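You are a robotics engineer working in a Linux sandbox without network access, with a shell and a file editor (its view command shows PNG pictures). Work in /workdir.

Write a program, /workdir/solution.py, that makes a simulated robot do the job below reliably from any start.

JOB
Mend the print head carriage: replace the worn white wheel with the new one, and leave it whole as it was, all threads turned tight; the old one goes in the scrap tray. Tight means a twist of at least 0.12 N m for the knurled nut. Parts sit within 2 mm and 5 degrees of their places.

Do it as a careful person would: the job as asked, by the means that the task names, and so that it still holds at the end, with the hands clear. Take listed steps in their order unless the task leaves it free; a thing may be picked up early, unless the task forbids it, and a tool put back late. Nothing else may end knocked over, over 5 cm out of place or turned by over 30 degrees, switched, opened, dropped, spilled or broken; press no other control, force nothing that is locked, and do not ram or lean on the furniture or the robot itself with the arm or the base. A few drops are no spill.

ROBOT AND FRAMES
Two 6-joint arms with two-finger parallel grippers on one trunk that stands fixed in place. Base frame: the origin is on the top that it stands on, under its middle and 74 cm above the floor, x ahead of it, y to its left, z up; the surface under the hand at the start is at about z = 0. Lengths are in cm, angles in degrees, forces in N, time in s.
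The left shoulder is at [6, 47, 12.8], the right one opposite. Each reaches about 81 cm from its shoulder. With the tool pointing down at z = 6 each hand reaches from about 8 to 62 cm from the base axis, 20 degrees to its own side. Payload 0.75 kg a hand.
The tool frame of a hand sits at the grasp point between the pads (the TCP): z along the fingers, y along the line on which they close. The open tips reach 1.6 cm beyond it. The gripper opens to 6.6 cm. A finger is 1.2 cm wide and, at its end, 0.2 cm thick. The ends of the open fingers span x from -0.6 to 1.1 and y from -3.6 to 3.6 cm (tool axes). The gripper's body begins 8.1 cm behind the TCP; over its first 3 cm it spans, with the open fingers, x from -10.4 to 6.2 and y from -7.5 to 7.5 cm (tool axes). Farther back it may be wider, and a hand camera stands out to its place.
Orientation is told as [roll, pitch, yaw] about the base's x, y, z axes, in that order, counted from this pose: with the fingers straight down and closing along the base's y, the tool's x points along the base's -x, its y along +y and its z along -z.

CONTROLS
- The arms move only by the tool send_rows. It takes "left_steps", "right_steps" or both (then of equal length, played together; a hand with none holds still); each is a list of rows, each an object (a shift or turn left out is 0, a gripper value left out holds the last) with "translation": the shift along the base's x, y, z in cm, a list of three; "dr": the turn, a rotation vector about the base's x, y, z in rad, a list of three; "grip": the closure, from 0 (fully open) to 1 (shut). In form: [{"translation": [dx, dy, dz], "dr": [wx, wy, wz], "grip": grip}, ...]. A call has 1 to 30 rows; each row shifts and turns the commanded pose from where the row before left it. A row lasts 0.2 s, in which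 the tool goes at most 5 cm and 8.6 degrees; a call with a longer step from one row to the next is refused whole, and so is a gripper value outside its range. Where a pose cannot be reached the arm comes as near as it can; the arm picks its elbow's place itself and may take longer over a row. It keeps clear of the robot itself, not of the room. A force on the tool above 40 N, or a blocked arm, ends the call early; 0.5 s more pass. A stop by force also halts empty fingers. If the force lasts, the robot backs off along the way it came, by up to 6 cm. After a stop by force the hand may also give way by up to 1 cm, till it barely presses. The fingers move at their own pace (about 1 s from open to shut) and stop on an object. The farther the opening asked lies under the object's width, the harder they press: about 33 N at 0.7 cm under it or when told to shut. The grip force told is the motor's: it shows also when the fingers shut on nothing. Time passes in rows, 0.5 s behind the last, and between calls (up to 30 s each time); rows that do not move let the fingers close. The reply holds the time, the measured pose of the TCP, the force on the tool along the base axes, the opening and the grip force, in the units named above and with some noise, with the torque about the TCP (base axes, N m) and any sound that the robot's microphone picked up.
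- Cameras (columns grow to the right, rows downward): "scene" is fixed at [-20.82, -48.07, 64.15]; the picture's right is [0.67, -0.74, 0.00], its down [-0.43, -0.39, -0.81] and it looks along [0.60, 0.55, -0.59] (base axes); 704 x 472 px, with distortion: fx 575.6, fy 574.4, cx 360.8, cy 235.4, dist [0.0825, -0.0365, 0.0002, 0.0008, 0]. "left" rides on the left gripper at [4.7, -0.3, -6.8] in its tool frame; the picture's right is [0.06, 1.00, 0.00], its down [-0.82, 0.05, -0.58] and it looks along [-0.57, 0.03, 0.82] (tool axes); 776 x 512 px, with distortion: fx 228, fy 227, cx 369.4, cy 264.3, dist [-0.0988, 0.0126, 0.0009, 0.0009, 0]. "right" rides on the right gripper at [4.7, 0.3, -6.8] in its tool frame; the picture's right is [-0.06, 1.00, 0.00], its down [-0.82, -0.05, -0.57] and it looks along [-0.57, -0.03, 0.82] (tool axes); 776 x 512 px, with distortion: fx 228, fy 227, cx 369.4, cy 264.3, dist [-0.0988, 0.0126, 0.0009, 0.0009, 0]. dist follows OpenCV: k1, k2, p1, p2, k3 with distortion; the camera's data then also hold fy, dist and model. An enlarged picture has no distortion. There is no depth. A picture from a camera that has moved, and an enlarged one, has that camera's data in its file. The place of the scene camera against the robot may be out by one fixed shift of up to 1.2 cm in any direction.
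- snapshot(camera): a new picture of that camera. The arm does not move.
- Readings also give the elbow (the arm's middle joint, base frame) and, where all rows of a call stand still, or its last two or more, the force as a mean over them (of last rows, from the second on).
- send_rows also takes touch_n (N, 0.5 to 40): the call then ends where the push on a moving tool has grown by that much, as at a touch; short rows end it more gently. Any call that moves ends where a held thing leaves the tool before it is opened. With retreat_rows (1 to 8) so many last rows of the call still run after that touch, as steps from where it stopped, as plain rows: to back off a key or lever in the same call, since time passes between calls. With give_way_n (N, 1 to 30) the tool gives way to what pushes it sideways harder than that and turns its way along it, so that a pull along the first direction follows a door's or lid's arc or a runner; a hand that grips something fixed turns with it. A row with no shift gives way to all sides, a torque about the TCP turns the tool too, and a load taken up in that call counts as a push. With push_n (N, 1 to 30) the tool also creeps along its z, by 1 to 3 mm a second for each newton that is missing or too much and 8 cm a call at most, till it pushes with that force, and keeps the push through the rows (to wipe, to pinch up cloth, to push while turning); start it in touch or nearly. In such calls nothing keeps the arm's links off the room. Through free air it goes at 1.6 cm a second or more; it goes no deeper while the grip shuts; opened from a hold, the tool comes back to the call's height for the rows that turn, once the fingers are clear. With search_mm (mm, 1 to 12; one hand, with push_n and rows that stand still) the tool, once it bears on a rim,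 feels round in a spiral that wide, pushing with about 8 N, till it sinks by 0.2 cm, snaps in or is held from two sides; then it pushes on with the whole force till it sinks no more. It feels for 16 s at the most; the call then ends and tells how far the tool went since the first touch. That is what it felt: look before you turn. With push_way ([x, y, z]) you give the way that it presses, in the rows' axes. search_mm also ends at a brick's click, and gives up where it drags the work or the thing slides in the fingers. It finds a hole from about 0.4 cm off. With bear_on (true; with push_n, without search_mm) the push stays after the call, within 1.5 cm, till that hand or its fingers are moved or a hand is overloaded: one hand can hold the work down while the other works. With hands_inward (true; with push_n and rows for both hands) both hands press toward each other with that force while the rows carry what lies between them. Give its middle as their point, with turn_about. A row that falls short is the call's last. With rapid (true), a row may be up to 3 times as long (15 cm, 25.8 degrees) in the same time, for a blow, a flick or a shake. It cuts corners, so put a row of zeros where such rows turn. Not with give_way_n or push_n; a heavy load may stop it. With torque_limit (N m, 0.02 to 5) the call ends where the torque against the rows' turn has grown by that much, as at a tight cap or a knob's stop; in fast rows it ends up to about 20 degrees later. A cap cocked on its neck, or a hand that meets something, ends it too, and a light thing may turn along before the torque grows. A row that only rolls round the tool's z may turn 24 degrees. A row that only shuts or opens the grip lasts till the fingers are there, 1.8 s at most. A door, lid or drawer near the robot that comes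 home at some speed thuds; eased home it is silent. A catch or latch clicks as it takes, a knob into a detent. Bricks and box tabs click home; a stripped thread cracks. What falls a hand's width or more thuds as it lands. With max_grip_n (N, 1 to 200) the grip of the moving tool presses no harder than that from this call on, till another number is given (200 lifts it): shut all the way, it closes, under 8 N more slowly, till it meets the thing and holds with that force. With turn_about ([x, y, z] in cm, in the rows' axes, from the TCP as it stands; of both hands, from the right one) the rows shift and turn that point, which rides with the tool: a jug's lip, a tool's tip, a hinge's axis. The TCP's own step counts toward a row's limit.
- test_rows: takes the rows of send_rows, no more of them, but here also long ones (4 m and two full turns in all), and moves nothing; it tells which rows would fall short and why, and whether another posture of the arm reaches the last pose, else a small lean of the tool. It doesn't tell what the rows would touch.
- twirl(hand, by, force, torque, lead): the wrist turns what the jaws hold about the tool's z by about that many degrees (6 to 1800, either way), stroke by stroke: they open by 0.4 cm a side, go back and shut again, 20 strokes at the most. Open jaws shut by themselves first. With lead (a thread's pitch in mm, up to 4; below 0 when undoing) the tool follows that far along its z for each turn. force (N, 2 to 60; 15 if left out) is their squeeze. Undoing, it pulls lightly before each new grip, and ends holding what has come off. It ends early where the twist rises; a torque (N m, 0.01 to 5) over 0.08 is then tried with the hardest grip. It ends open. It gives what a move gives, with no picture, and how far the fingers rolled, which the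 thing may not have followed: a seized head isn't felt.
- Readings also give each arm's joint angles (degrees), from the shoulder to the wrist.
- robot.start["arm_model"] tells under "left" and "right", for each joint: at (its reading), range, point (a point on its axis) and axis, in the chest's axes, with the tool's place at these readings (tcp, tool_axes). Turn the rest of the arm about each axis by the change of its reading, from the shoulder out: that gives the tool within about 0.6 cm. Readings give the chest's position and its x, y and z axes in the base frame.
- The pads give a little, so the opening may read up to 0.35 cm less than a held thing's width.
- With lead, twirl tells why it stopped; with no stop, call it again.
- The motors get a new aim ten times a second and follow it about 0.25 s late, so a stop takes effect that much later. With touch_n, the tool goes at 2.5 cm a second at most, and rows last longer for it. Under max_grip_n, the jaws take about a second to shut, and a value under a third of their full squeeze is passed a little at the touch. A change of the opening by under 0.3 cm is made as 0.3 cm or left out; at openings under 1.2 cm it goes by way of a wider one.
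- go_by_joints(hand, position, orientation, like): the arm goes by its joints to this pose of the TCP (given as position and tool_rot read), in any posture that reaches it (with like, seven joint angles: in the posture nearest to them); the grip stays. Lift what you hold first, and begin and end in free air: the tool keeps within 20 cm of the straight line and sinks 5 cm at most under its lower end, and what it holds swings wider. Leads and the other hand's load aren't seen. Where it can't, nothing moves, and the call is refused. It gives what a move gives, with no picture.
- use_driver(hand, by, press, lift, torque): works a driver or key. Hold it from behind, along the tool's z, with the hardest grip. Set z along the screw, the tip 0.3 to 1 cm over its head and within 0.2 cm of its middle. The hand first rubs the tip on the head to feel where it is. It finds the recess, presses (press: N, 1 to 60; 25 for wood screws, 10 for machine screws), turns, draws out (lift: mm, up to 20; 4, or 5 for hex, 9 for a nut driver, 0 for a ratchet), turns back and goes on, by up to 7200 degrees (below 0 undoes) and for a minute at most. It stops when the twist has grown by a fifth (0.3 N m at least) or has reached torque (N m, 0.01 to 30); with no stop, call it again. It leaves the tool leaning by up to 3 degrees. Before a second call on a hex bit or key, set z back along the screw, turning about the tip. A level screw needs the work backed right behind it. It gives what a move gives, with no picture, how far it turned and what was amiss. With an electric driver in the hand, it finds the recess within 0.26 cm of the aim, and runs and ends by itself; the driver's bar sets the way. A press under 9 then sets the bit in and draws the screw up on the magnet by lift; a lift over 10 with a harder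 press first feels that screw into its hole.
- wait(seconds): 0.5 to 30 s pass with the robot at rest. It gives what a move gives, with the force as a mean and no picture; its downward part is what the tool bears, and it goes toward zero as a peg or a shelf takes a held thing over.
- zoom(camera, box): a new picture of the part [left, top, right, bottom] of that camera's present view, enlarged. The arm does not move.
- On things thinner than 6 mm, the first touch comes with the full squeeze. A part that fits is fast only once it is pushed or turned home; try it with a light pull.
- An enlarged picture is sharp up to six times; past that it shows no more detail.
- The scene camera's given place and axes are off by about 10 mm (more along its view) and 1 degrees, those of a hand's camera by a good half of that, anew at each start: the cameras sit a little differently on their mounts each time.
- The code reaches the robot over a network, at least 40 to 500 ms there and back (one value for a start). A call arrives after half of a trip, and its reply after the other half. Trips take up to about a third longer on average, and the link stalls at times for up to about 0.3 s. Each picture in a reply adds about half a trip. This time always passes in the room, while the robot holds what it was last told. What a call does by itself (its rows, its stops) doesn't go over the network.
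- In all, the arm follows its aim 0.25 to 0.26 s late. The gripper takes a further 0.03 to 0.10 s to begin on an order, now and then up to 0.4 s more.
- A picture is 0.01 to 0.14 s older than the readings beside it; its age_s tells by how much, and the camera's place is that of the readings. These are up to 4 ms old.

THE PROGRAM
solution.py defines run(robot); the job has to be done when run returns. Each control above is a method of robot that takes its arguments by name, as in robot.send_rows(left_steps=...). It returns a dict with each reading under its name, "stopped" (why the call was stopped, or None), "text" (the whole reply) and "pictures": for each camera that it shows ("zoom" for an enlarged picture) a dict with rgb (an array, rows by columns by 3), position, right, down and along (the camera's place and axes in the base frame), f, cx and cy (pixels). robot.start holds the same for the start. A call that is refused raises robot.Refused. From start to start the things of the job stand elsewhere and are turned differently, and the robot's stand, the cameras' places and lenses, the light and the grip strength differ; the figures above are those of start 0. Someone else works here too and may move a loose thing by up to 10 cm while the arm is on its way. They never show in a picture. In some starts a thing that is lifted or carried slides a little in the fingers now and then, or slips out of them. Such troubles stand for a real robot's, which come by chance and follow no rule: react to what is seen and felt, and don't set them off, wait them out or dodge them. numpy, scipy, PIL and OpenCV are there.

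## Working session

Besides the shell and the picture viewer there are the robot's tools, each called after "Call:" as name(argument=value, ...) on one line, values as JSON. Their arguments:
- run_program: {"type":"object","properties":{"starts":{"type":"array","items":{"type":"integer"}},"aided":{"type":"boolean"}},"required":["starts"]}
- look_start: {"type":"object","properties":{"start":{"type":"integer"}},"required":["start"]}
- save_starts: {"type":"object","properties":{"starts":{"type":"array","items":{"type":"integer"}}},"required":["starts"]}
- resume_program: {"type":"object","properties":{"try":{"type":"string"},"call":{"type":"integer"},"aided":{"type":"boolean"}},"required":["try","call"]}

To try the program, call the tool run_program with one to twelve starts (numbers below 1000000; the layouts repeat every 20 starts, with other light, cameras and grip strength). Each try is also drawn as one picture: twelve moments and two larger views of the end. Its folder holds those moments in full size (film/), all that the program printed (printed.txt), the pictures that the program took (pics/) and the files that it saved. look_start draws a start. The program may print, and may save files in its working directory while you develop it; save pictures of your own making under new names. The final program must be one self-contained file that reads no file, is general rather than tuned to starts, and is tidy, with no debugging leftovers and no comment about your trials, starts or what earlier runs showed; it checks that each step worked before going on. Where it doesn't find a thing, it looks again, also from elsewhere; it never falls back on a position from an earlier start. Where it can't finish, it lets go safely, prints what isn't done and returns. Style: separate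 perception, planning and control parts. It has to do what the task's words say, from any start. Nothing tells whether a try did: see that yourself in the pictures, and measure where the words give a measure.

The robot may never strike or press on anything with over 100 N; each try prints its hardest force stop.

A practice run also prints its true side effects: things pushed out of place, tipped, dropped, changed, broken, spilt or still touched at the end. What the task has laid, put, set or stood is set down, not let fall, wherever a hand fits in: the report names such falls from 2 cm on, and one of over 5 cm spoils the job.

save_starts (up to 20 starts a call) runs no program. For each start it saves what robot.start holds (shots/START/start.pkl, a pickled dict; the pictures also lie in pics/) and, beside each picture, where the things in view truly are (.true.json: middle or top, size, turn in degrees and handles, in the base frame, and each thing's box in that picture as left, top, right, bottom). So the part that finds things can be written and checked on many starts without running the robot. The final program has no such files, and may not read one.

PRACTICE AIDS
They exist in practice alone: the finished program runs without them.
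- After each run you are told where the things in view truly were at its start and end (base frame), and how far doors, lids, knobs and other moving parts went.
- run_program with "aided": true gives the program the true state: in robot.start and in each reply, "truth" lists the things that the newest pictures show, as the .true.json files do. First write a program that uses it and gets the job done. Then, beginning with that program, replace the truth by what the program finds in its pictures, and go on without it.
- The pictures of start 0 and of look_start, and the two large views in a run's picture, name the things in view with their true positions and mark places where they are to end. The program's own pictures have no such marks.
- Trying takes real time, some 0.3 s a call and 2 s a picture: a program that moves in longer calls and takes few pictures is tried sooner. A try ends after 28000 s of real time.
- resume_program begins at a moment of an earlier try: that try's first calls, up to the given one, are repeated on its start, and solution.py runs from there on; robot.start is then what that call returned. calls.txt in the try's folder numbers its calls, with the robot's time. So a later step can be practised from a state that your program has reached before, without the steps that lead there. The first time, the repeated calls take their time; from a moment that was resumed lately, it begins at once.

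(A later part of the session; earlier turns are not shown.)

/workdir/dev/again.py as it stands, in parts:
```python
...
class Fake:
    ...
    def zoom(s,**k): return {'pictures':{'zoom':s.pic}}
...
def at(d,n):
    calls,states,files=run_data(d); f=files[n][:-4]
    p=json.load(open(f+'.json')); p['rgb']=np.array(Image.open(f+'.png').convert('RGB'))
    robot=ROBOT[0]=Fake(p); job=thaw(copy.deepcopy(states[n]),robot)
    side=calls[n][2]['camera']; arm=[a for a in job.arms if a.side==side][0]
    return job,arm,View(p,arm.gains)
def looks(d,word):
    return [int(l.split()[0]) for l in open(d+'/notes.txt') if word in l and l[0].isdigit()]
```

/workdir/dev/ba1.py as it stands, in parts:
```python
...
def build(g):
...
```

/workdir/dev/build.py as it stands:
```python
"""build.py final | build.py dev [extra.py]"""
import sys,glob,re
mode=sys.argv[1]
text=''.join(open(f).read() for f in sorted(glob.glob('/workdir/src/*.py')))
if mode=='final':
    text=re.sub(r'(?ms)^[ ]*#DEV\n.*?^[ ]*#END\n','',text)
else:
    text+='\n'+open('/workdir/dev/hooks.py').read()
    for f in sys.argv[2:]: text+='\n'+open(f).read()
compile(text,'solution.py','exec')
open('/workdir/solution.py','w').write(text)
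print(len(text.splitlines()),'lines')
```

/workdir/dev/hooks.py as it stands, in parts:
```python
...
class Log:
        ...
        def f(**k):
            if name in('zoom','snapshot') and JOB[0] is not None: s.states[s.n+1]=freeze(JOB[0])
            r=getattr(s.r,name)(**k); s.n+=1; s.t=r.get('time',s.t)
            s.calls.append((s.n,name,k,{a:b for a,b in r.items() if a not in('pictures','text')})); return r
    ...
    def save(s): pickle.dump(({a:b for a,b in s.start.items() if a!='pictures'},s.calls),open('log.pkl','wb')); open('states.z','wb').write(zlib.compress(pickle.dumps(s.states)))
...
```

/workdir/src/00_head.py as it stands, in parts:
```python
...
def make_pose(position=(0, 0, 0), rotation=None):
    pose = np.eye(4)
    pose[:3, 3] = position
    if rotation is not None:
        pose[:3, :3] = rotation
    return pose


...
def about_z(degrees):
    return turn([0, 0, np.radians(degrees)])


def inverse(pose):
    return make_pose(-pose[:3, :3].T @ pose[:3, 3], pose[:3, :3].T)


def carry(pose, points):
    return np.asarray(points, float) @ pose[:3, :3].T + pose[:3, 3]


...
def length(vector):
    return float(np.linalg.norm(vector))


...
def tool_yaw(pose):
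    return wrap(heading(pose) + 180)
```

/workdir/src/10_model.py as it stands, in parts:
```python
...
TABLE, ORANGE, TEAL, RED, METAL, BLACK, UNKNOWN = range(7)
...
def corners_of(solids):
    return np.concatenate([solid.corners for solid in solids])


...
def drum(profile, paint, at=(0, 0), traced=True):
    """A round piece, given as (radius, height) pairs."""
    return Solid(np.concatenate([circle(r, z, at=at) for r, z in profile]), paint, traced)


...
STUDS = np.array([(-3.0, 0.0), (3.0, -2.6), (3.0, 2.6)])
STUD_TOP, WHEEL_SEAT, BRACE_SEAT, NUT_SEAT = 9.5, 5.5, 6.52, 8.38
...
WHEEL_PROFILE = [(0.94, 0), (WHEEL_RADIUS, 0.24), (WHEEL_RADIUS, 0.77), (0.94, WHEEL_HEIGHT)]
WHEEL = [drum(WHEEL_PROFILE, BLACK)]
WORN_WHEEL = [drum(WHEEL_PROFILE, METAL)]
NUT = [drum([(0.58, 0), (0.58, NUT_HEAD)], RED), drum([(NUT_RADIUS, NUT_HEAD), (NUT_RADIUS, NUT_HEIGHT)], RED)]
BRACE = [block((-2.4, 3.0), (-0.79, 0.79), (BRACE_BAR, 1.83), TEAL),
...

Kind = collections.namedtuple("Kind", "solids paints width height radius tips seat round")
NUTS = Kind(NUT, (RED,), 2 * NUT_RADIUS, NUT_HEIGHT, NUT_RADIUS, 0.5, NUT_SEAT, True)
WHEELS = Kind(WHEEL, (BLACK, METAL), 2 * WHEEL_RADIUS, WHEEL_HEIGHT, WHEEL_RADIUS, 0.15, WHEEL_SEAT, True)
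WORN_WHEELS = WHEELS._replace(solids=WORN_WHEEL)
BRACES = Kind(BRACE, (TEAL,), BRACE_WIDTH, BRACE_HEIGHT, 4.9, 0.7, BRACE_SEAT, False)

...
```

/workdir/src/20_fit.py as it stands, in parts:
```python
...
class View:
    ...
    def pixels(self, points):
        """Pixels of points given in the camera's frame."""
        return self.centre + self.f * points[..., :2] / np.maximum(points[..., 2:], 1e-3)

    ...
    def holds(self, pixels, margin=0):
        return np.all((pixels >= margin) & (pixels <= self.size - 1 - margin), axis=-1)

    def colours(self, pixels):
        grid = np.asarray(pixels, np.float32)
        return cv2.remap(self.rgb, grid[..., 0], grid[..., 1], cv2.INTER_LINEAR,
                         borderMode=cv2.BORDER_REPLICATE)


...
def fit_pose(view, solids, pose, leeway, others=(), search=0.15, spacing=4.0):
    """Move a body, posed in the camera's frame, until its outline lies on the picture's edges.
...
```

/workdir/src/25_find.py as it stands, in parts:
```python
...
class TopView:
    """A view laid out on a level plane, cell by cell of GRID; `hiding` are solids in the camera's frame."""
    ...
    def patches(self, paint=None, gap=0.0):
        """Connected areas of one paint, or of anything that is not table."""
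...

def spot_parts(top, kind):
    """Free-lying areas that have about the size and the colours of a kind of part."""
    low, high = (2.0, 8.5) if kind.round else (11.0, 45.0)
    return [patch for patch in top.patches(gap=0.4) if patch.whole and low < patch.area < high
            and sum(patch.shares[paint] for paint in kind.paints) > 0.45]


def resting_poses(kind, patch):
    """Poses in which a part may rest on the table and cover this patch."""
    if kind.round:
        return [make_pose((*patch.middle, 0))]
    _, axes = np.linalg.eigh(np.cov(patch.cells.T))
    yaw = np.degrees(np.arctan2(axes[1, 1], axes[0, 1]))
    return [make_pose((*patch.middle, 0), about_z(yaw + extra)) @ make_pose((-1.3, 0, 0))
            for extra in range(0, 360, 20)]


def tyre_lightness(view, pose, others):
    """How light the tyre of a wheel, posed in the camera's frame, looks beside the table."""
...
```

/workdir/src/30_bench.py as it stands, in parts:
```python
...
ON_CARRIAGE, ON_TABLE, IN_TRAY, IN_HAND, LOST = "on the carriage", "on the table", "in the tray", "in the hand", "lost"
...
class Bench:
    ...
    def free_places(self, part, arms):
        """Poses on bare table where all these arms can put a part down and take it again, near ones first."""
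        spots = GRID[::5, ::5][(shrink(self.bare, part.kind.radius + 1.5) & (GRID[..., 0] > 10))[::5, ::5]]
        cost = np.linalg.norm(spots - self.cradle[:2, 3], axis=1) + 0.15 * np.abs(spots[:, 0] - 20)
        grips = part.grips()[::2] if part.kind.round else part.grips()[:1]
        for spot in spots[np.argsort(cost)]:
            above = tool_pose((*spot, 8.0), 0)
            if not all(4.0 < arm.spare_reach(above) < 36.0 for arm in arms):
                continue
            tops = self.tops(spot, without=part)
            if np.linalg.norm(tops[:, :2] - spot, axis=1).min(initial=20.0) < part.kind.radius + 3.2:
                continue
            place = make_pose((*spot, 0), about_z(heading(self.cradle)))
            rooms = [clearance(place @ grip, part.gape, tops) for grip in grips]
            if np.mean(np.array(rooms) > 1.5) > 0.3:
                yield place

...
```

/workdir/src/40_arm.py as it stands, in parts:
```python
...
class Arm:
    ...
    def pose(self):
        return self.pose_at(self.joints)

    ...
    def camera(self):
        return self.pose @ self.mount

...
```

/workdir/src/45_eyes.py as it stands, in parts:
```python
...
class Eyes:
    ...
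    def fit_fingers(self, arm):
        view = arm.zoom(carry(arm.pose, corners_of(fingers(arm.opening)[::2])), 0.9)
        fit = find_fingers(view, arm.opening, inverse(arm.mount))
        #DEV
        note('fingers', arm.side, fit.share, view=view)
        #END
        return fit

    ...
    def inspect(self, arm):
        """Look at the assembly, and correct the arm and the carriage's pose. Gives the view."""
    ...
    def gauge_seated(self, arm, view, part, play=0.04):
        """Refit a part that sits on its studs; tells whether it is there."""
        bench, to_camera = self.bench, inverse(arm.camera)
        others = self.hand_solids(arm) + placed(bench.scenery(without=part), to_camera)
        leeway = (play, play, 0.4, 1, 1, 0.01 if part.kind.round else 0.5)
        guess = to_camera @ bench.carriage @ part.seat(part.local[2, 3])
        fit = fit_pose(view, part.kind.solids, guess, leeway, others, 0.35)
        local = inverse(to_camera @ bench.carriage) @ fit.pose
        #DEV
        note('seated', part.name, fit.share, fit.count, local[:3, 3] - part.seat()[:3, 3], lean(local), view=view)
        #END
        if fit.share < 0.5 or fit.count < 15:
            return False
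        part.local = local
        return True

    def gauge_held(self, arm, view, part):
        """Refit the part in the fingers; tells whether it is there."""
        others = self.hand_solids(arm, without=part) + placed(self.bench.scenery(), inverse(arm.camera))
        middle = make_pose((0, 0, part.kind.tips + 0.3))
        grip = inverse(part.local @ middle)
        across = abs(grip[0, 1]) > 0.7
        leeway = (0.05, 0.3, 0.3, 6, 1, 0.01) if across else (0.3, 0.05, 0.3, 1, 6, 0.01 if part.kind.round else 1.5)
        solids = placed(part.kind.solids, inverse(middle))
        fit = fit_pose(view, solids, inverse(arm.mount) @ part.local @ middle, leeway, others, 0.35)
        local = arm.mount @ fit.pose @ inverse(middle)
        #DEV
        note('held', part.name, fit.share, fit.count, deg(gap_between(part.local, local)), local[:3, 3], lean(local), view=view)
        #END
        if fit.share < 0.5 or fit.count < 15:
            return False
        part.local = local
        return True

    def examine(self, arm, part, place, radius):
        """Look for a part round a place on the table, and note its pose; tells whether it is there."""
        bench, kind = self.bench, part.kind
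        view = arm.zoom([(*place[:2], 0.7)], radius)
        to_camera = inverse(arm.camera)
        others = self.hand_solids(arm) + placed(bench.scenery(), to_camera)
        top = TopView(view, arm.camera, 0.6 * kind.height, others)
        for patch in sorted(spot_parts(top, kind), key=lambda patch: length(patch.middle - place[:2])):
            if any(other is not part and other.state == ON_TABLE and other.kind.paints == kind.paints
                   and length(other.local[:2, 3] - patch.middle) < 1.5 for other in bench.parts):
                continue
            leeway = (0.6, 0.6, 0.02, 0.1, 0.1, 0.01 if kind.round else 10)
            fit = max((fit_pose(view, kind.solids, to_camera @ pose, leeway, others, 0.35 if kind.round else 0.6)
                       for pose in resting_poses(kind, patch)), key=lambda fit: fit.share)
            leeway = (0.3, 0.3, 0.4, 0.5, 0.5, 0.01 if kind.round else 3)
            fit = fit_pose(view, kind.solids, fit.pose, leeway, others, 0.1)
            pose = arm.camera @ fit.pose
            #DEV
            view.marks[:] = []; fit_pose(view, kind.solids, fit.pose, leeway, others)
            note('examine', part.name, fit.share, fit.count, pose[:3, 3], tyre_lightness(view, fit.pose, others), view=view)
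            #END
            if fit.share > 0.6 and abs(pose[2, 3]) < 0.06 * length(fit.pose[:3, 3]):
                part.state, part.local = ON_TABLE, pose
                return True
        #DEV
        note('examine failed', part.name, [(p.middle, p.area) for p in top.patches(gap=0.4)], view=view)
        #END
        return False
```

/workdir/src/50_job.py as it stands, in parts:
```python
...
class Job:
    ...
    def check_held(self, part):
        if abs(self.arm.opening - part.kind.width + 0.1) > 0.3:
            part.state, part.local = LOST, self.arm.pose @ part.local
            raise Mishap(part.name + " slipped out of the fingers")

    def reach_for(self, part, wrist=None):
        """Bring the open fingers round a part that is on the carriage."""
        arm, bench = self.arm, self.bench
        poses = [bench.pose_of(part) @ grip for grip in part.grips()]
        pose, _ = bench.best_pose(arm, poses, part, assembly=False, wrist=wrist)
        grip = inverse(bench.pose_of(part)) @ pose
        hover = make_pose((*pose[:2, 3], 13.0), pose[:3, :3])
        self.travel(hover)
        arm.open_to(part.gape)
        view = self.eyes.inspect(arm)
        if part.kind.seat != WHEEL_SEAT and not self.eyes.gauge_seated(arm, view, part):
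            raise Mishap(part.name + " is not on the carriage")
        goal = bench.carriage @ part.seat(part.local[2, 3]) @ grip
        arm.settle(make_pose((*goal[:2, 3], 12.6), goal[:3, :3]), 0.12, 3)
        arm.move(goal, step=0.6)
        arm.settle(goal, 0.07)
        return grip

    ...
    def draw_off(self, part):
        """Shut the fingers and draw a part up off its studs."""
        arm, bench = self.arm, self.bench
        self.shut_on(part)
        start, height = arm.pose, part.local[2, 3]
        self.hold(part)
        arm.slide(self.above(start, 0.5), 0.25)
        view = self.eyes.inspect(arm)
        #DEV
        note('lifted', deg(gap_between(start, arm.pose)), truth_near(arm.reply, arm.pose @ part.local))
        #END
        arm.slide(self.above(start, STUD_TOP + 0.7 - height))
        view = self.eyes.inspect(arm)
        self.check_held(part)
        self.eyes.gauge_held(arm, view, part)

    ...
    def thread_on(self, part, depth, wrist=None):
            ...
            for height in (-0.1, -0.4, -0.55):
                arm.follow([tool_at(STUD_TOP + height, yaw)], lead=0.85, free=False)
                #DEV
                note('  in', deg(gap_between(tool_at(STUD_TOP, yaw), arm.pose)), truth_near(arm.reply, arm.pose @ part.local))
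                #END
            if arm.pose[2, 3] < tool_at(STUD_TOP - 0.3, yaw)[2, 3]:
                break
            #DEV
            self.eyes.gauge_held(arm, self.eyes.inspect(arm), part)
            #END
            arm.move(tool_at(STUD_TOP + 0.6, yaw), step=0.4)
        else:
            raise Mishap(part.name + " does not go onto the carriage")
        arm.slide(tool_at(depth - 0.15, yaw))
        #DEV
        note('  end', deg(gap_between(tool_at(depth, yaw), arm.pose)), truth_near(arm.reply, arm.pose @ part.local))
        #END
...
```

View /workdir/view/a.png

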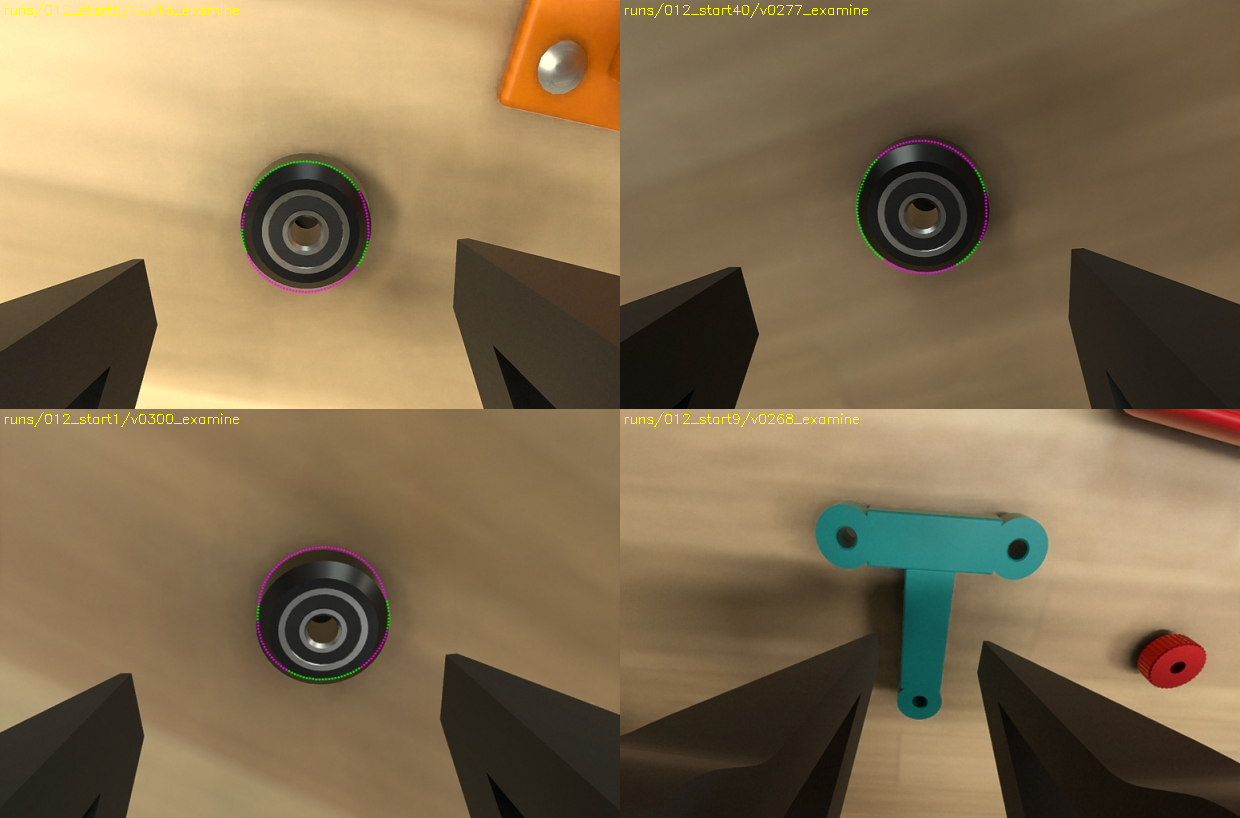

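```bash
cd /workdir && cat > dev/t1.py <<'E'
exec(open('dev/again.py').read())
ims=[]
for d,n in (('runs/012_start5',315),('runs/012_start40',277),('runs/012_start1',300),('runs/012_start5',305),('runs/012_start40',268),('runs/012_start5',293)):
    job,arm,v=at(d,n); b=job.bench
    p=b.spare.local[:3,3] if len(ims)<3 else (arm.pose@job.worn.local)[:3,3]
    # rectify on plane z=top
    s=60; g=np.mgrid[-2.5:2.5:1/80,-2.5:2.5:1/80].transpose(1,2,0)
    R=about_z(tool_yaw(arm.pose))
    pts=(np.dstack([-g[...,0],-g[...,1],np.full(g.shape[:2],1.02)])@R.T)+p
    ims.append(v.colours(v.pixels(carry(inverse(arm.camera),pts))))
im=np.vstack([np.hstack(ims[:3]),np.hstack(ims[3:])])
Image.fromarray((255*(im.clip(0,255)/255)**.7).astype(np.uint8)).save('view/a.png')
E
python3 dev/t1.py
```

```text
(no output)
```

View /workdir/view/a.png

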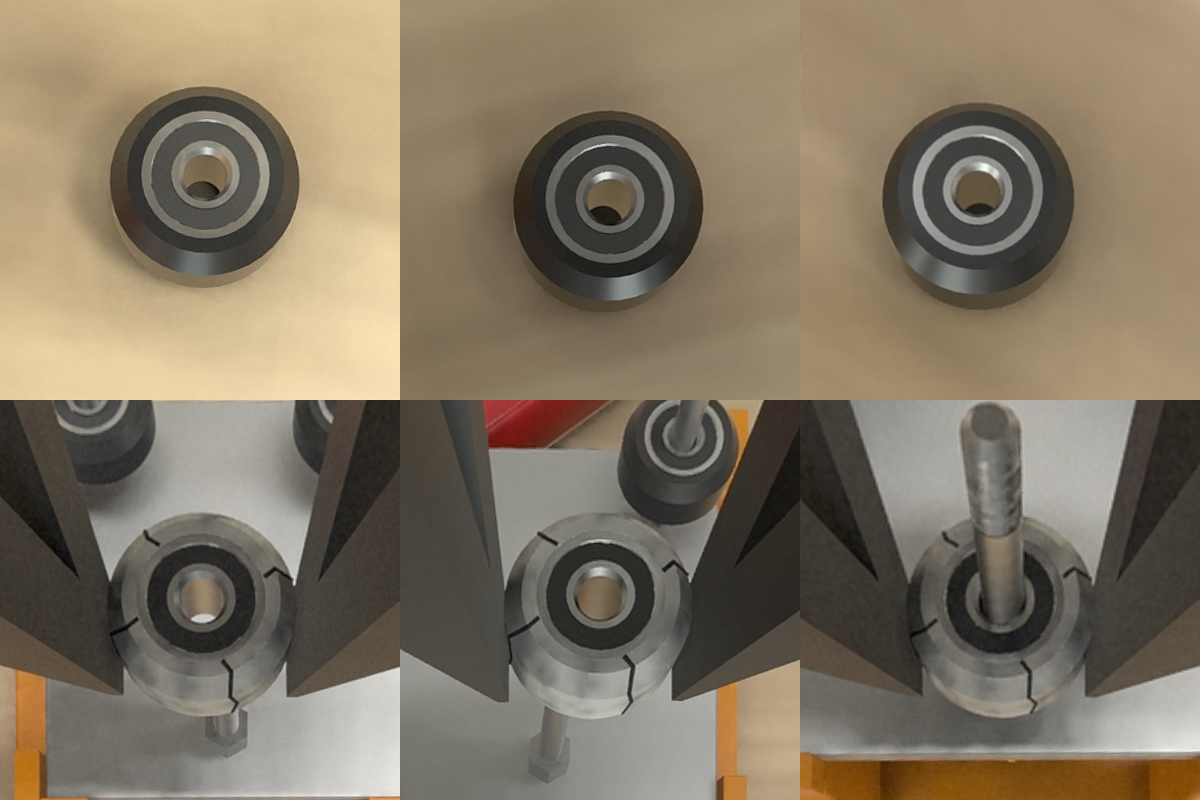

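```bash
cd /workdir && cat > dev/t2.py <<'E'
exec(open('dev/again.py').read())
# radial profiles of rings; fit centre+radius of each edge on plane z=top
def edge_fit(v,cam,p,z,r0,sign):
    c=np.array(p[:2],float); r=r0
    for it in range(4):
        a=np.arange(0,2*np.pi,.05); rr=r+np.arange(-.07,.0701,.005)
        P=np.dstack([c[0]+np.outer(np.cos(a),rr),c[1]+np.outer(np.sin(a),rr),np.full((len(a),len(rr)),z)])
        L=v.colours(v.pixels(carry(inverse(cam),P))).mean(-1)
        d=np.maximum(-sign*np.diff(L,axis=1),0)**2; w=d.sum(1); m=(d@((rr[1:]+rr[:-1])/2))/(w+1e-9)
        ok=w>0.3*np.median(w); A=np.c_[np.cos(a),np.sin(a),np.ones(len(a))]
        W=ok*1.
        for k in range(6):
            x=np.linalg.lstsq(A*W[:,None],m*W,rcond=None)[0]; W=ok/(1+((m-A@x)/.01)**2)
        c+=x[:2]; r=x[2]
    return c,r
for d in ('runs/012_start5','runs/012_start40','runs/012_start1'):
  QUIET[0]=True
  for n in looks(d,'lights')+looks(d,'lifted')[-1:]+looks(d,'held the worn'):
    job,arm,v=at(d,n); b=job.bench; job.eyes.inspect(arm)
    for k in (1,2):
        p=carry(b.carriage,(*STUDS[k],6.52)); out=[]
        if not v.holds(v.pixels(carry(inverse(arm.camera),p)),30): continue
        for r0,s in ((.8,1),(.675,-1),(.43,1)):
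            c,r=edge_fit(v,arm.camera,p,p[2],r0,s); ray=(p-arm.camera[:3,3]); u=ray[:2]/length(ray[:2])
            out+=[r,(c-p[:2])@u*abs(ray[2])/length(ray[:2])]
        print(d[-7:],n,k,np.array(out).round(3).tolist(),round(v.f/length(ray)))
E
python3 dev/t2.py
```

```text
_start5 280 1 [0.8, 0.007, 0.679, -0.008, 0.425, 0.015] 34
_start5 280 2 [0.801, 0.034, 0.68, 0.019, 0.424, 0.041] 34
_start5 293 1 [0.801, 0.041, 0.699, 0.022, 0.421, 0.047] 29
_start5 293 2 [0.797, 0.055, 0.692, 0.05, 0.423, 0.069] 29
_start5 305 1 [0.785, 0.024, 0.681, 0.015, 0.437, 0.025] 33
_start5 305 2 [0.801, 0.041, 0.674, 0.021, 0.424, 0.047] 33
start40 246 1 [0.8, 0.023, 0.68, 0.009, 0.423, 0.031] 33
start40 246 2 [0.8, 0.016, 0.678, -0.002, 0.424, 0.026] 34
start40 257 1 [0.802, 0.032, 0.678, 0.012, 0.423, 0.036] 26
start40 257 2 [0.82, 0.016, 0.706, 0.012, 0.5, -0.007] 27
start40 268 1 [0.8, 0.041, 0.677, 0.019, 0.425, 0.049] 32
start40 268 2 [0.785, -0.006, 0.683, -0.026, 0.475, 0.02] 32
_start1 269 1 [0.803, -0.006, 0.677, -0.021, 0.426, -0.0] 34
_start1 269 2 [0.805, 0.015, 0.673, -0.008, 0.426, 0.024] 33
_start1 279 1 [0.767, -0.008, 0.666, -0.041, 0.417, -0.015] 28
_start1 279 2 [0.803, 0.002, 0.666, -0.01, 0.419, 0.013] 28
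_start1 290 1 [0.82, 0.016, 0.7, 0.011, 0.403, 0.005] 32
_start1 290 2 [0.805, 0.024, 0.679, 0.011, 0.427, 0.034] 32
```

```bash
cd /workdir && python3 - <<'E'
p='src/10_model.py'; s=open(p).read()
s=s.replace('''WHEEL = [drum(WHEEL_PROFILE, BLACK)]
WORN_WHEEL = [drum(WHEEL_PROFILE, METAL)]
''','''RINGS = [(0.8, METAL), (0.678, BLACK), (0.424, METAL), (0.28, UNKNOWN)]
BEARING = [drum([(radius, 1.0), (radius, 1.028 + 0.003 * layer)], paint, traced=paint != UNKNOWN)
           for layer, (radius, paint) in enumerate(RINGS)]
WHEEL = [drum(WHEEL_PROFILE, BLACK, traced=False)] + BEARING
WORN_WHEEL = [drum(WHEEL_PROFILE, METAL, traced=False)] + BEARING
''')
open(p,'w').write(s)

p='src/25_find.py'; s=open(p).read()
s=s.replace('''def resting_poses(kind, patch):
    """Poses in which a part may rest on the table and cover this patch."""
    if kind.round:
        return [make_pose((*patch.middle, 0))]
    _, axes = np.linalg.eigh(np.cov(patch.cells.T))
    yaw = np.degrees(np.arctan2(axes[1, 1], axes[0, 1]))
    return [make_pose((*patch.middle, 0), about_z(yaw + extra)) @ make_pose((-1.3, 0, 0))
            for extra in range(0, 360, 20)]
''','''def spot_bearings(view, plane, radius, cell=0.05):
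    """Points of a plane, posed in the camera's frame, that show the rings of a wheel's bearing; the best first."""
    grid = np.mgrid[-radius - 1:radius + 1:cell, -radius - 1:radius + 1:cell].transpose(1, 2, 0)
    pixels = view.pixels(carry(plane, np.dstack([grid, np.zeros(grid.shape[:2])]))).clip(-9, 9999)
    light = cv2.GaussianBlur(np.log(view.colours(pixels).sum(axis=-1) + 18), (0, 0), 0.7)
    half = int(0.95 / cell)
    reach = np.linalg.norm(np.mgrid[-half:half + 1, -half:half + 1], axis=0) * cell
    pattern = np.zeros(reach.shape, np.float32)
    for ring, paint in RINGS[:-1]:
        pattern[reach < ring] = paint == METAL
    mask = ((reach > 0.3) & (reach < 0.95)).astype(np.float32)
    match = cv2.matchTemplate(light, cv2.GaussianBlur(pattern, (0, 0), 0.9), cv2.TM_CCOEFF_NORMED, mask=mask)
    match = np.nan_to_num(match, posinf=0, neginf=0) * view.holds(pixels[half:-half, half:-half], 5)
    peaks = np.argwhere((match > 0.55) & (match == cv2.dilate(match, np.ones((21, 21)))))
    return [(grid[i + half, j + half], float(match[i, j])) for i, j in sorted(peaks, key=lambda peak: -match[tuple(peak)])]


def resting_poses(kind, patch):
    """Poses in which a part may stand on the table and cover this patch."""
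    if kind.round:
        return [make_pose((*patch.middle, 0))]
    return [make_pose((*patch.middle, 0), about_z(yaw)) @ make_pose((-1.3, 0, 0)) for yaw in range(0, 360, 20)]
''')
open(p,'w').write(s)
E
cat > dev/t3.py <<'E'
exec(open('dev/again.py').read())
import time
for d,n in (('runs/012_start5',315),('runs/012_start40',277),('runs/012_start1',300),('runs/012_start5',280),('runs/012_start5',277),('runs/012_start5',305),('runs/012_start5',17),('runs/012_start5',20)):
    job,arm,v=at(d,n); b=job.bench
    p=b.spare.local[:3,3] if n>100 else np.array([24,-20,0]); t=time.time()
    s=spot_bearings(v,inverse(arm.camera)@make_pose((*p[:2],1.03)),12)
    print(d,n,s,time.time()-t)
    for q,m in s[:1]:
        pose=inverse(arm.camera)@make_pose((*(p[:2]+q),0)); f=fit_pose(v,WHEEL,pose,(.3,.3,.5,.5,.5,.01),(),.1); print(f.share,f.count,(arm.camera@f.pose)[:3,3],np.sqrt(np.diag(f.spread)))
E
python3 dev/t3.py
```

```text
runs/012_start5 315 [(array([0.3, 0. ]), 0.7499788999557495)] 0.09218263626098633
1.0 186 [32.48 -8.77 -0.04] [0.03 0.01 0.07 0.01 0.01 0.  ]
runs/012_start40 277 [(array([ 0. , -0.1]), 0.7779151797294617)] 0.07668542861938477
1.0 183 [ 22.75 -24.29   0.02] [0.03 0.02 0.07 0.01 0.01 0.  ]
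runs/012_start1 300 [(array([-0.05,  0.3 ]), 0.9018707275390625)] 0.07278656959533691
1.0 175 [ 11.18 -15.18   0.14] [0.03 0.02 0.07 0.01 0.01 0.  ]
runs/012_start5 280 [(array([ 0.3 , -0.05]), 0.8438270688056946)] 0.07100558280944824
0.8723404255319149 41 [32.46 -8.86  0.01] [0.2  0.11 0.27 0.01 0.01 0.  ]
runs/012_start5 277 [] 0.06937098503112793
runs/012_start5 305 [] 0.07200121879577637
runs/012_start5 17 [(array([ 6.55, 10.45]), 0.8565699458122253)] 0.07183218002319336
0.0 0 [30.55 -9.55  0.  ] [0.3  0.3  0.5  0.01 0.01 0.  ]
runs/012_start5 20 [(array([ 7. , 10.7]), 0.9085227251052856)] 0.07177734375
0.0 0 [31.  -9.3 -0. ] [0.3  0.3  0.5  0.01 0.01 0.  ]
```

```bash
cd /workdir && python3 - <<'E'
p='src/45_eyes.py'; s=open(p).read()
a=s.index("        top = TopView(view, arm.camera, 0.6 * kind.height, others)")
b=s.index("            pose = arm.camera @ fit.pose\n            #DEV\n            view.marks[:]")
s=s[:a]+'''        if kind.seat == WHEEL_SEAT:
            plane = make_pose((*place[:2], kind.height))
            spots = [place[:2] + spot for spot, _ in spot_bearings(view, to_camera @ plane, radius)]
        else:
            spots = [patch.middle for patch in spot_parts(TopView(view, arm.camera, 0.8 * kind.height, others), kind)]
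        for spot in sorted(spots, key=lambda spot: length(spot - place[:2])):
            if any(other is not part and other.state == ON_TABLE and other.kind.paints == kind.paints
                   and length(other.local[:2, 3] - spot) < 1.5 for other in bench.parts):
                continue
            leeway = (0.6, 0.6, 0.02, 0.1, 0.1, 0.01 if kind.round else 10)
            fit = max((fit_pose(view, kind.solids, to_camera @ pose, leeway, others, kind.search)
                       for pose in resting_poses(kind, spot)), key=lambda fit: fit.share)
            leeway = (0.3, 0.3, 0.4, 0.5, 0.5, 0.01 if kind.round else 3)
            fit = fit_pose(view, kind.solids, fit.pose, leeway, others, 0.1)
'''+s[b:]
s=s.replace("[(p.middle, p.area) for p in top.patches(gap=0.4)], view=view)","spots, view=view)")
s=s.replace(", tyre_lightness(view, fit.pose, others), view=view)",", view=view)")
s=s.replace('''        fit = fit_pose(view, part.kind.solids, guess, leeway, others, 0.35)''','''        fit = fit_pose(view, part.kind.solids, guess, leeway, others, min(part.kind.search, 0.35))''')
s=s.replace('''    def gauge_held(self, arm, view, part):
        """Refit the part in the fingers; tells whether it is there."""
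''','''    def gauge_held(self, arm, part):
        """Refit the part in the fingers; tells whether it is there."""
        view = arm.zoom(carry(arm.pose @ part.local, corners_of(part.kind.solids)), 0.8)
''')
s=s.replace("part.local @ middle, leeway, others, 0.35)","part.local @ middle, leeway, others, min(part.kind.search, 0.35))")
open(p,'w').write(s)
p='src/25_find.py'; s=open(p).read()
a=s.index("def spot_parts"); b=s.index("def spot_bearings")
s=s[:a]+'''def spot_parts(top, kind):
    """Areas that have about the size and the colour of a kind of part."""
    if kind.seat == WHEEL_SEAT:
        return [patch for patch in top.patches(gap=0.4) if patch.whole and 2.0 < patch.area < 8.5
                and patch.shares[BLACK] + patch.shares[METAL] > 0.45]
    low, high = (1.8, 8.5) if kind.round else (9.0, 45.0)
    return [patch for patch in top.patches(kind.paints[0], gap=0.4) if low < patch.area < high]


'''+s[b:]
s=s.replace('''def resting_poses(kind, patch):
    """Poses in which a part may stand on the table and cover this patch."""''','''def resting_poses(kind, spot):
    """Poses in which a part may stand on the table with its middle at this spot."""''').replace("(*patch.middle, 0)","(*spot, 0)")
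open(p,'w').write(s)
p='src/10_model.py'; s=open(p).read()
s=s.replace('"solids paints width height radius tips seat round"','"solids paints width height radius tips seat round search"')
s=s.replace("NUT_SEAT, True)","NUT_SEAT, True, 0.35)").replace("WHEEL_SEAT, True)","WHEEL_SEAT, True, 0.17)").replace("BRACE_SEAT, False)","BRACE_SEAT, False, 0.6)")
open(p,'w').write(s)
p='src/50_job.py'; s=open(p).read()
s=s.replace('''        view = self.eyes.inspect(arm)
        self.check_held(part)
        self.eyes.gauge_held(arm, view, part)''','''        self.check_held(part)
        self.eyes.gauge_held(arm, part)''')
s=s.replace('''            view = self.eyes.inspect(arm)
            if not self.eyes.gauge_held(arm, view, part):''','''            self.eyes.inspect(arm)
            if not self.eyes.gauge_held(arm, part):''')
s=s.replace("            self.eyes.gauge_held(arm, self.eyes.inspect(arm), part)","            self.eyes.inspect(arm); self.eyes.gauge_held(arm, part)")
open(p,'w').write(s)
E
cat > dev/res.py <<'E'
"""res.py run_folder step [last]: build a solution that resumes there"""
import sys,os
d,k=sys.argv[1],int(sys.argv[2]); last=sys.argv[3] if len(sys.argv)>3 else 99
open('/workdir/dev/_res.py','w').write("STATE='%s'; FIRST=%d; LAST=%s\n"%(open(d+'/state%02d.txt'%k).read(),k,last))
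os.system('python3 /workdir/dev/build.py dev /workdir/dev/_res.py '+' '.join(sys.argv[4:]))
print([l for l in open(d+'/notes.txt') if l.endswith('=== step %d\n'%k)])
E
python3 dev/res.py runs/012_start5 7 9
```

```text
1519 lines
['311 456s === step 7\n']
```

Call:
resume_program(try="012_start5", call=311, aided=true)

```text
start 5: the program ran to its end; ended at 763 s after 236 calls; force stops 0; side effects: none; picture: runs/013_start5/film.png
truly, at the start (base frame, cm): wheel middle [32.5, -9.0, 0.5], turned -155.0 degrees; wheel middle [27.0, 2.6, 6.0], turned -90.0 degrees; wheel middle [27.0, -2.6, 6.0], turned -90.0 degrees; wheel brace middle [24.0, 0.0, 7.4], turned -90.0 degrees; knurled nut middle [21.0, 0.0, 9.1], turned -90.0 degrees; knurled nut middle [27.0, 2.6, 9.1], turned -90.0 degrees; knurled nut middle [27.0, -2.6, 9.1], turned -90.0 degrees; worn white wheel middle [21.0, 0.0, 6.0], turned -90.0 degrees; scrap top [25.4, 12.3, 0.4], turned 172.0 degrees; scrap tray middle [25.4, 12.3, 1.1], turned 172.0 degrees; carriage leaflet middle [52.0, 4.7, 13.3], turned -81.0 degrees; spare print head middle [24.0, 0.0, 5.3], turned -90.0 degrees; motor pinion middle [29.0, -37.0, 0.7], turned -90.0 degrees; belt pulley middle [36.5, -37.5, 0.7], turned -90.0 degrees; double gear middle [21.0, -36.0, 1.2], turned -90.0 degrees; output gear middle [30.0, -45.0, 2.0], turned -90.0 degrees
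truly, at the end (base frame, cm): wheel middle [21.0, 0.0, 6.0], turned -79.0 degrees; wheel middle [27.0, 2.6, 6.0], turned -90.0 degrees; wheel middle [27.0, -2.6, 6.0], turned -92.0 degrees; wheel brace middle [24.0, 0.0, 7.4], turned -90.0 degrees; knurled nut middle [21.0, 0.0, 9.1], turned -147.0 degrees; knurled nut middle [13.2, 13.2, 0.7], turned -19.0 degrees; knurled nut middle [15.0, -12.3, 0.7], turned -1.0 degrees; worn white wheel middle [25.8, 12.5, 0.9], turned -100.0 degrees; scrap top [25.5, 12.5, 0.4], turned 172.0 degrees; spare print head middle [24.0, 0.0, 5.3], turned -90.0 degrees; scrap tray middle [25.5, 12.5, 1.1], turned 172.0 degrees; carriage leaflet middle [52.0, 4.7, 13.3], turned -81.0 degrees; double gear middle [21.0, -36.0, 1.2], turned -90.0 degrees; motor pinion middle [29.0, -37.0, 0.7], turned -90.0 degrees; belt pulley middle [36.5, -37.5, 0.7], turned -90.0 degrees
truly, parts that move: motor shaft turns from 0 (shut) to 360 (open) degrees: -0 at the start, -0 to -0 on the way, -0 at the end
done 762.5
```

```bash
cd /workdir; grep -v '    t ' runs/013_start5/notes.txt | cut -c1-200; grep '    t ' runs/013_start5/notes.txt | cut -c1-120 | awk 'NR%2==0'
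```

```text
311 0s === step 7
315 463s examine the new wheel 1.00 184 [32.49 -8.76 -0.03]
324 475s shut the new wheel 2.24 32.80
328 482s inspect 1.00 0.93 inn [-0.9 -1.2 -0.8  0.4 -0.2  0.1] car [-0.5  0.3  0.1 -0.   0.  -0.1] up 0.07
329 482s held the new wheel 1.00 236 [-0.1 -0.1 -0.5 -0.2  1.2  0. ] [-0.09 -0.01  1.65] 0.89
330 483s over [-0.2 -0.1  0.8  0.1  0.1  0.1] <wheel [21.0, 0.0, 10.3] y-79.0 t1>
331 484s   in [-0.  -0.1 -1.7 -0.1  0.1  0.2] <wheel [21.0, 0.0, 9.8] y-79.0 t1>
332 485s   in [ 0.4  0.1 -4.  -0.  -0.2  0.2] <wheel [21.0, 0.0, 9.6] y-79.0 t1>
333 486s   in [ 0.4 -0.4 -5.9 -0.  -0.2  0.2] <wheel [21.0, 0.0, 9.4] y-79.0 t1>
341 492s   end [ 0.1  0.2  0.3 -0.2 -0.1 -0. ] <wheel [21.0, 0.0, 6.0] y-79.0 t1>
345 497s inspect 0.96 0.86 inn [-0.1  0.2 -0.  -0.2 -0.2  0. ] car [-0.4 -0.1  0.1 -0.   0.   0.2] up 0.04
345 497s seated the new wheel 0.99 104 [0.02 0.01 0.05] 0.34
345 497s === step 8
349 508s examine the brace 0.95 253 [25.16 24.91  0.06]
354 515s shut the brace 1.48 32.80
359 522s inspect 0.99 0.97 inn [ 0.3 -0.9 -0.3  0.3  0.2 -0.1] car [-0.1  0.   0.  -0.  -0.   0.4] up 0.01
360 522s held the brace 0.85 294 [ 0.4  0.   0.  -0.3  0.2 -0.1] [-0.39  0.    2.28] 0.15
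365 527s over [ 0.3  0.2 -0.1  0.1  0.   0.2] <brace [24.0, 0.0, 10.6] y-89.0 t0>
366 528s   in [-0.2  0.2 -3.6 -0.2  0.  -0.1] <brace [24.0, 0.0, 10.1] y-90.0 t0>
367 528s   in [-0.2  0.6 -3.6 -0.1  0.1 -0.2] <brace [24.0, 0.0, 10.1] y-90.0 t0>
368 529s   in [ 0.2 -0.3 -3.6 -0.3 -0.  -0.2] <brace [24.0, -0.1, 10.1] y-90.0 t0>
375 535s   end [-0.2 -0.6  1.6 -0.4 -0.  -0.2] <brace [24.0, -0.1, 7.6] y-90.0 t0>
379 539s inspect 1.00 0.94 inn [ 0.2  0.   0.4  0.   0.1 -0.1] car [ 0.1 -0.3 -0.1  0.1  0.1  0.2] up -0.01
379 539s seated the brace 0.98 236 [ 0.01 -0.01 -0.01] 0.20
379 539s === step 9
383 550s examine nut 1 0.86 106 [ 22.09 -13.99  -0.01]
389 558s shut nut 1 1.94 32.80
394 569s inspect 0.97 0.93 inn [ 0.2  0.2 -0.8  0.2  0.3  0. ] car [ 0.3 -0.5  0.3  0.1 -0.   0.2] up 0.11
395 569s held nut 1 0.68 146 [-0.1 -0.1  0.7  0.1  1.   0. ] [-0.04 -0.01  2.12] 0.61
405 579s over [ 0.3 -0.1  1.3 -0.  -0.1 -0. ] <d nut [21.2, -0.1, 10.7] y-145.0 t1>
406 580s   in [-0.2  2.1  1.9  0.6  0.1 -0. ] <d nut [21.1, 0.1, 10.5] y-145.0 t1>
407 581s   in [-0.3  1.6 -2.4  0.7  0.1  0. ] <d nut [21.1, 0.1, 10.1] y-145.0 t1>
408 581s   in [-0.4  1.5 -2.7  0.7  0.1  0. ] <d nut [21.1, 0.1, 10.1] y-145.0 t1>
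409 581s inspect 0.99 0.92 inn [ 0.7 -0.3  0.7  0.   0.2 -0.1] car [ 0.1 -0.2  0.2  0.1 -0.   0.2] up 0.04
410 581s held nut 1 0.64 137 [0.1 0.  0.  0.1 1.3 0. ] [-0.03 -0.01  2.13] 1.89
412 583s inspect 0.97 0.94 inn [ 0.3 -0.1  0.2  0.1  0.3  0. ] car [ 0.3 -0.3  0.2  0.1 -0.   0.1] up 0.05
413 583s held nut 1 0.67 141 [ 0.  -0.1 -0.   0.1  0.3 -0. ] [-0.02 -0.02  2.13] 2.18
414 585s over [-0.3  0.2 -0.3 -0.   0.1  0.1] <d nut [21.1, 0.0, 10.5] y-145.0 t2>
415 586s   in [0.1 1.3 2.2 0.2 0.1 0.1] <d nut [21.1, 0.1, 10.5] y-145.0 t2>
416 587s   in [ 0.3  1.7 -1.9  0.5  0.   0. ] <d nut [21.1, 0.1, 10.1] y-145.0 t2>
417 588s   in [ 0.2  1.7 -2.1  0.5  0.   0. ] <d nut [21.1, 0.1, 10.1] y-145.0 t2>
418 588s inspect 0.96 0.95 inn [ 0.3 -0.3  0.3  0.   0.2 -0. ] car [ 0.2 -0.2  0.2  0.1  0.   0.2] up 0.05
419 588s held nut 1 0.67 142 [ 0.2  0.  -0.2  0.1  0.8  0. ] [-0.   -0.01  2.1 ] 2.96
421 589s inspect 0.96 0.95 inn [ 0.3 -0.1  0.2  0.   0.2  0. ] car [ 0.3 -0.3  0.2  0.1  0.   0.1] up 0.06
422 589s held nut 1 0.67 142 [-0.1 -0.   0.1  0.1 -0.1 -0. ] [-0.01 -0.02  2.12] 2.90
432 598s over [-0.5  0.3 -0.1  0.   0.2 -0.1] <d nut [21.0, 0.0, 10.5] y-145.0 t3>
433 599s   in [-0.7 -0.4 -1.2  0.   0.2 -0.1] <d nut [21.0, 0.0, 10.2] y-145.0 t3>
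434 600s   in [-0.6 -0.2 -5.4  0.1  0.2 -0.1] <d nut [21.0, 0.0, 9.7] y-145.0 t3>
435 601s   in [-0.5 -0.2 -5.7 -0.1  0.1 -0.1] <d nut [21.0, 0.0, 9.7] y-145.0 t3>
436 602s   end [-0.8  0.3 -0.8  0.2  0.1 -0.1] <d nut [21.0, 0.0, 9.5] y-146.0 t0>
439 604s inspect 0.98 0.91 inn [ 0.4 -0.  -0.  -0.   0.1 -0. ] car [ 0.2  0.1  0.3  0.1 -0.  -0.2] up 0.07
439 604s seated nut 1 0.89 50 [-0.01  0.01  0.44] 0.21
444 614s do 1.94 164.14 None [0.17, -0.15, 0.11] <d nut [21.0, 0.1, 9.5] y-111.0 t1>
451 626s do 1.94 164.16 None [0.02, 0.08, 0.09] <d nut [21.0, 0.1, 9.5] y-78.0 t1>
456 636s do 1.94 164.10 None [0.25, 0.07, 0.06] <d nut [21.0, 0.0, 9.3] y-46.0 t0>
458 638s inspect 0.99 0.95 inn [-0.   0.2  0.  -0.1  0.1  0. ] car [-0.3 -0.6  0.2  0.  -0.1 -0. ] up 0.04
458 638s seated nut 1 0.90 66 [-0.01 -0.01  0.19] 0.13
463 649s do 1.94 164.21 None [0.04, 0.13, 0.15] <d nut [21.0, 0.0, 9.2] y-16.0 t0>
467 659s do 1.94 164.12 None [0.1, 0.13, 0.13] <d nut [20.9, 0.0, 9.2] y14.0 t1>
507 710s do 1.94 163.50 None [0.18, 0.11, 0.09] <d nut [21.0, -0.3, 9.3] y43.0 t3>
544 759s do 1.79 168.34 None [0.05, 0.19, 0.16] <d nut [21.0, 0.1, 9.1] y-147.0 t1>
546 760s inspect 1.00 0.89 inn [ 0.1  0.9  0.1 -0.3  0.1 -0. ] car [ 0.2 -0.  -0.1 -0.1 -0.  -0.1] up 0.03
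546 760s seated nut 1 1.00 74 [-0.01 -0.01 -0.03] 0.21
547 762s === done
476 671s    t -145.52 0.32 [0.27, -0.18, 0.12] <d nut [21.0, -0.1, 9.2] y-6.0 t0> None
478 673s    t -126.02 0.36 [-0.04, -0.04, 0.1] <d nut [21.0, -0.1, 9.2] y-26.0 t0> None
480 676s    t -106.20 0.12 [0.04, -0.06, 0.11] <d nut [21.0, -0.1, 9.2] y-46.0 t0> None
482 678s    t -86.23 0.11 [-0.03, -0.01, 0.11] <d nut [21.0, -0.1, 9.2] y-66.0 t0> None
484 681s    t -66.04 -0.28 [-0.03, 0.19, 0.16] <d nut [21.0, -0.1, 9.2] y-86.0 t1> None
486 683s    t -46.29 0.33 [-0.18, 0.08, 0.16] <d nut [21.0, -0.1, 9.2] y-105.0 t1> None
488 686s    t -26.37 -0.09 [-0.09, 0.1, 0.19] <d nut [20.9, -0.1, 9.2] y-125.0 t1> None
490 688s    t -6.68 0.18 [0.28, -0.15, 0.09] <d nut [20.9, -0.1, 9.2] y-145.0 t1> None
492 691s    t 13.31 0.18 [0.27, -0.09, 0.11] <d nut [20.9, -0.2, 9.2] y-165.0 t1> None
494 694s    t 33.53 -0.10 [0.42, -0.11, 0.15] <d nut [20.9, -0.2, 9.2] y174.0 t2> None
496 696s    t 53.50 0.05 [0.52, -0.07, 0.07] <d nut [20.9, -0.2, 9.2] y154.0 t2> None
498 699s    t 73.63 -0.21 [0.48, 0.01, 0.1] <d nut [20.9, -0.2, 9.2] y134.0 t2> None
500 702s    t 93.49 -0.02 [0.43, -0.1, 0.05] <d nut [20.9, -0.2, 9.3] y114.0 t2> None
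502 704s    t 113.07 0.31 [0.38, -0.15, 0.11] <d nut [21.0, -0.2, 9.3] y94.0 t2> None
504 706s    t 133.27 -0.32 [0.3, 0.04, 0.1] <d nut [21.0, -0.2, 9.3] y74.0 t2> None
506 709s    t 153.41 -0.25 [0.29, 0.03, 0.09] <d nut [21.0, -0.2, 9.3] y54.0 t3> None
512 719s    t -153.76 0.60 [0.18, -0.03, 0.09] <d nut [21.0, 0.0, 9.1] y70.0 t0> None
514 721s    t -133.70 -0.07 [0.34, 0.13, 0.12] <d nut [21.0, 0.0, 9.1] y50.0 t0> None
516 724s    t -113.70 0.01 [0.44, 0.06, 0.1] <d nut [21.0, -0.1, 9.1] y30.0 t0> None
518 726s    t -93.95 0.15 [0.28, -0.01, 0.1] <d nut [21.0, -0.1, 9.1] y10.0 t0> None
520 729s    t -74.19 0.22 [0.21, -0.05, 0.05] <d nut [21.0, -0.1, 9.2] y-10.0 t1> None
522 731s    t -53.87 -0.37 [0.16, 0.17, 0.11] <d nut [21.1, -0.2, 9.2] y-31.0 t2> None
524 734s    t -33.72 -0.23 [0.1, 0.1, 0.1] <d nut [21.0, -0.2, 9.2] y-51.0 t2> None
526 736s    t -13.63 -0.27 [-0.08, 0.26, 0.1] <d nut [21.0, -0.1, 9.2] y-71.0 t2> None
528 739s    t 6.60 -0.26 [-0.05, 0.24, 0.11] <d nut [20.9, 0.0, 9.1] y-91.0 t2> None
530 742s    t 26.68 -0.09 [0.18, 0.19, 0.11] <d nut [20.9, 0.1, 9.2] y-111.0 t2> None
532 744s    t 46.97 0.09 [0.08, 0.14, 0.21] <d nut [21.0, 0.2, 9.2] y-133.0 t2> None
534 746s    t 66.64 0.19 [0.18, 0.08, 0.34] <d nut [21.0, 0.2, 9.2] y-148.0 t3> None
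536 749s    t 86.53 0.17 [0.01, 0.06, 0.35] <d nut [21.0, 0.3, 9.3] y-148.0 t3> None
538 752s    t 106.70 -0.21 [-0.02, 0.1, 0.3] <d nut [21.0, 0.4, 9.3] y-148.0 t4> None
540 754s    t 126.98 0.15 [-0.44, 0.28, 0.35] <d nut [21.0, 0.3, 9.3] y-148.0 t4> None
542 756s    t 147.63 -0.16 [-0.45, 0.25, 0.2] <d nut [21.0, 0.2, 9.2] y-148.0 t3> None
544 759s    t 168.34 -0.23 [0.05, 0.19, 0.16] <d nut [21.0, 0.1, 9.1] y-147.0 t1> None
```

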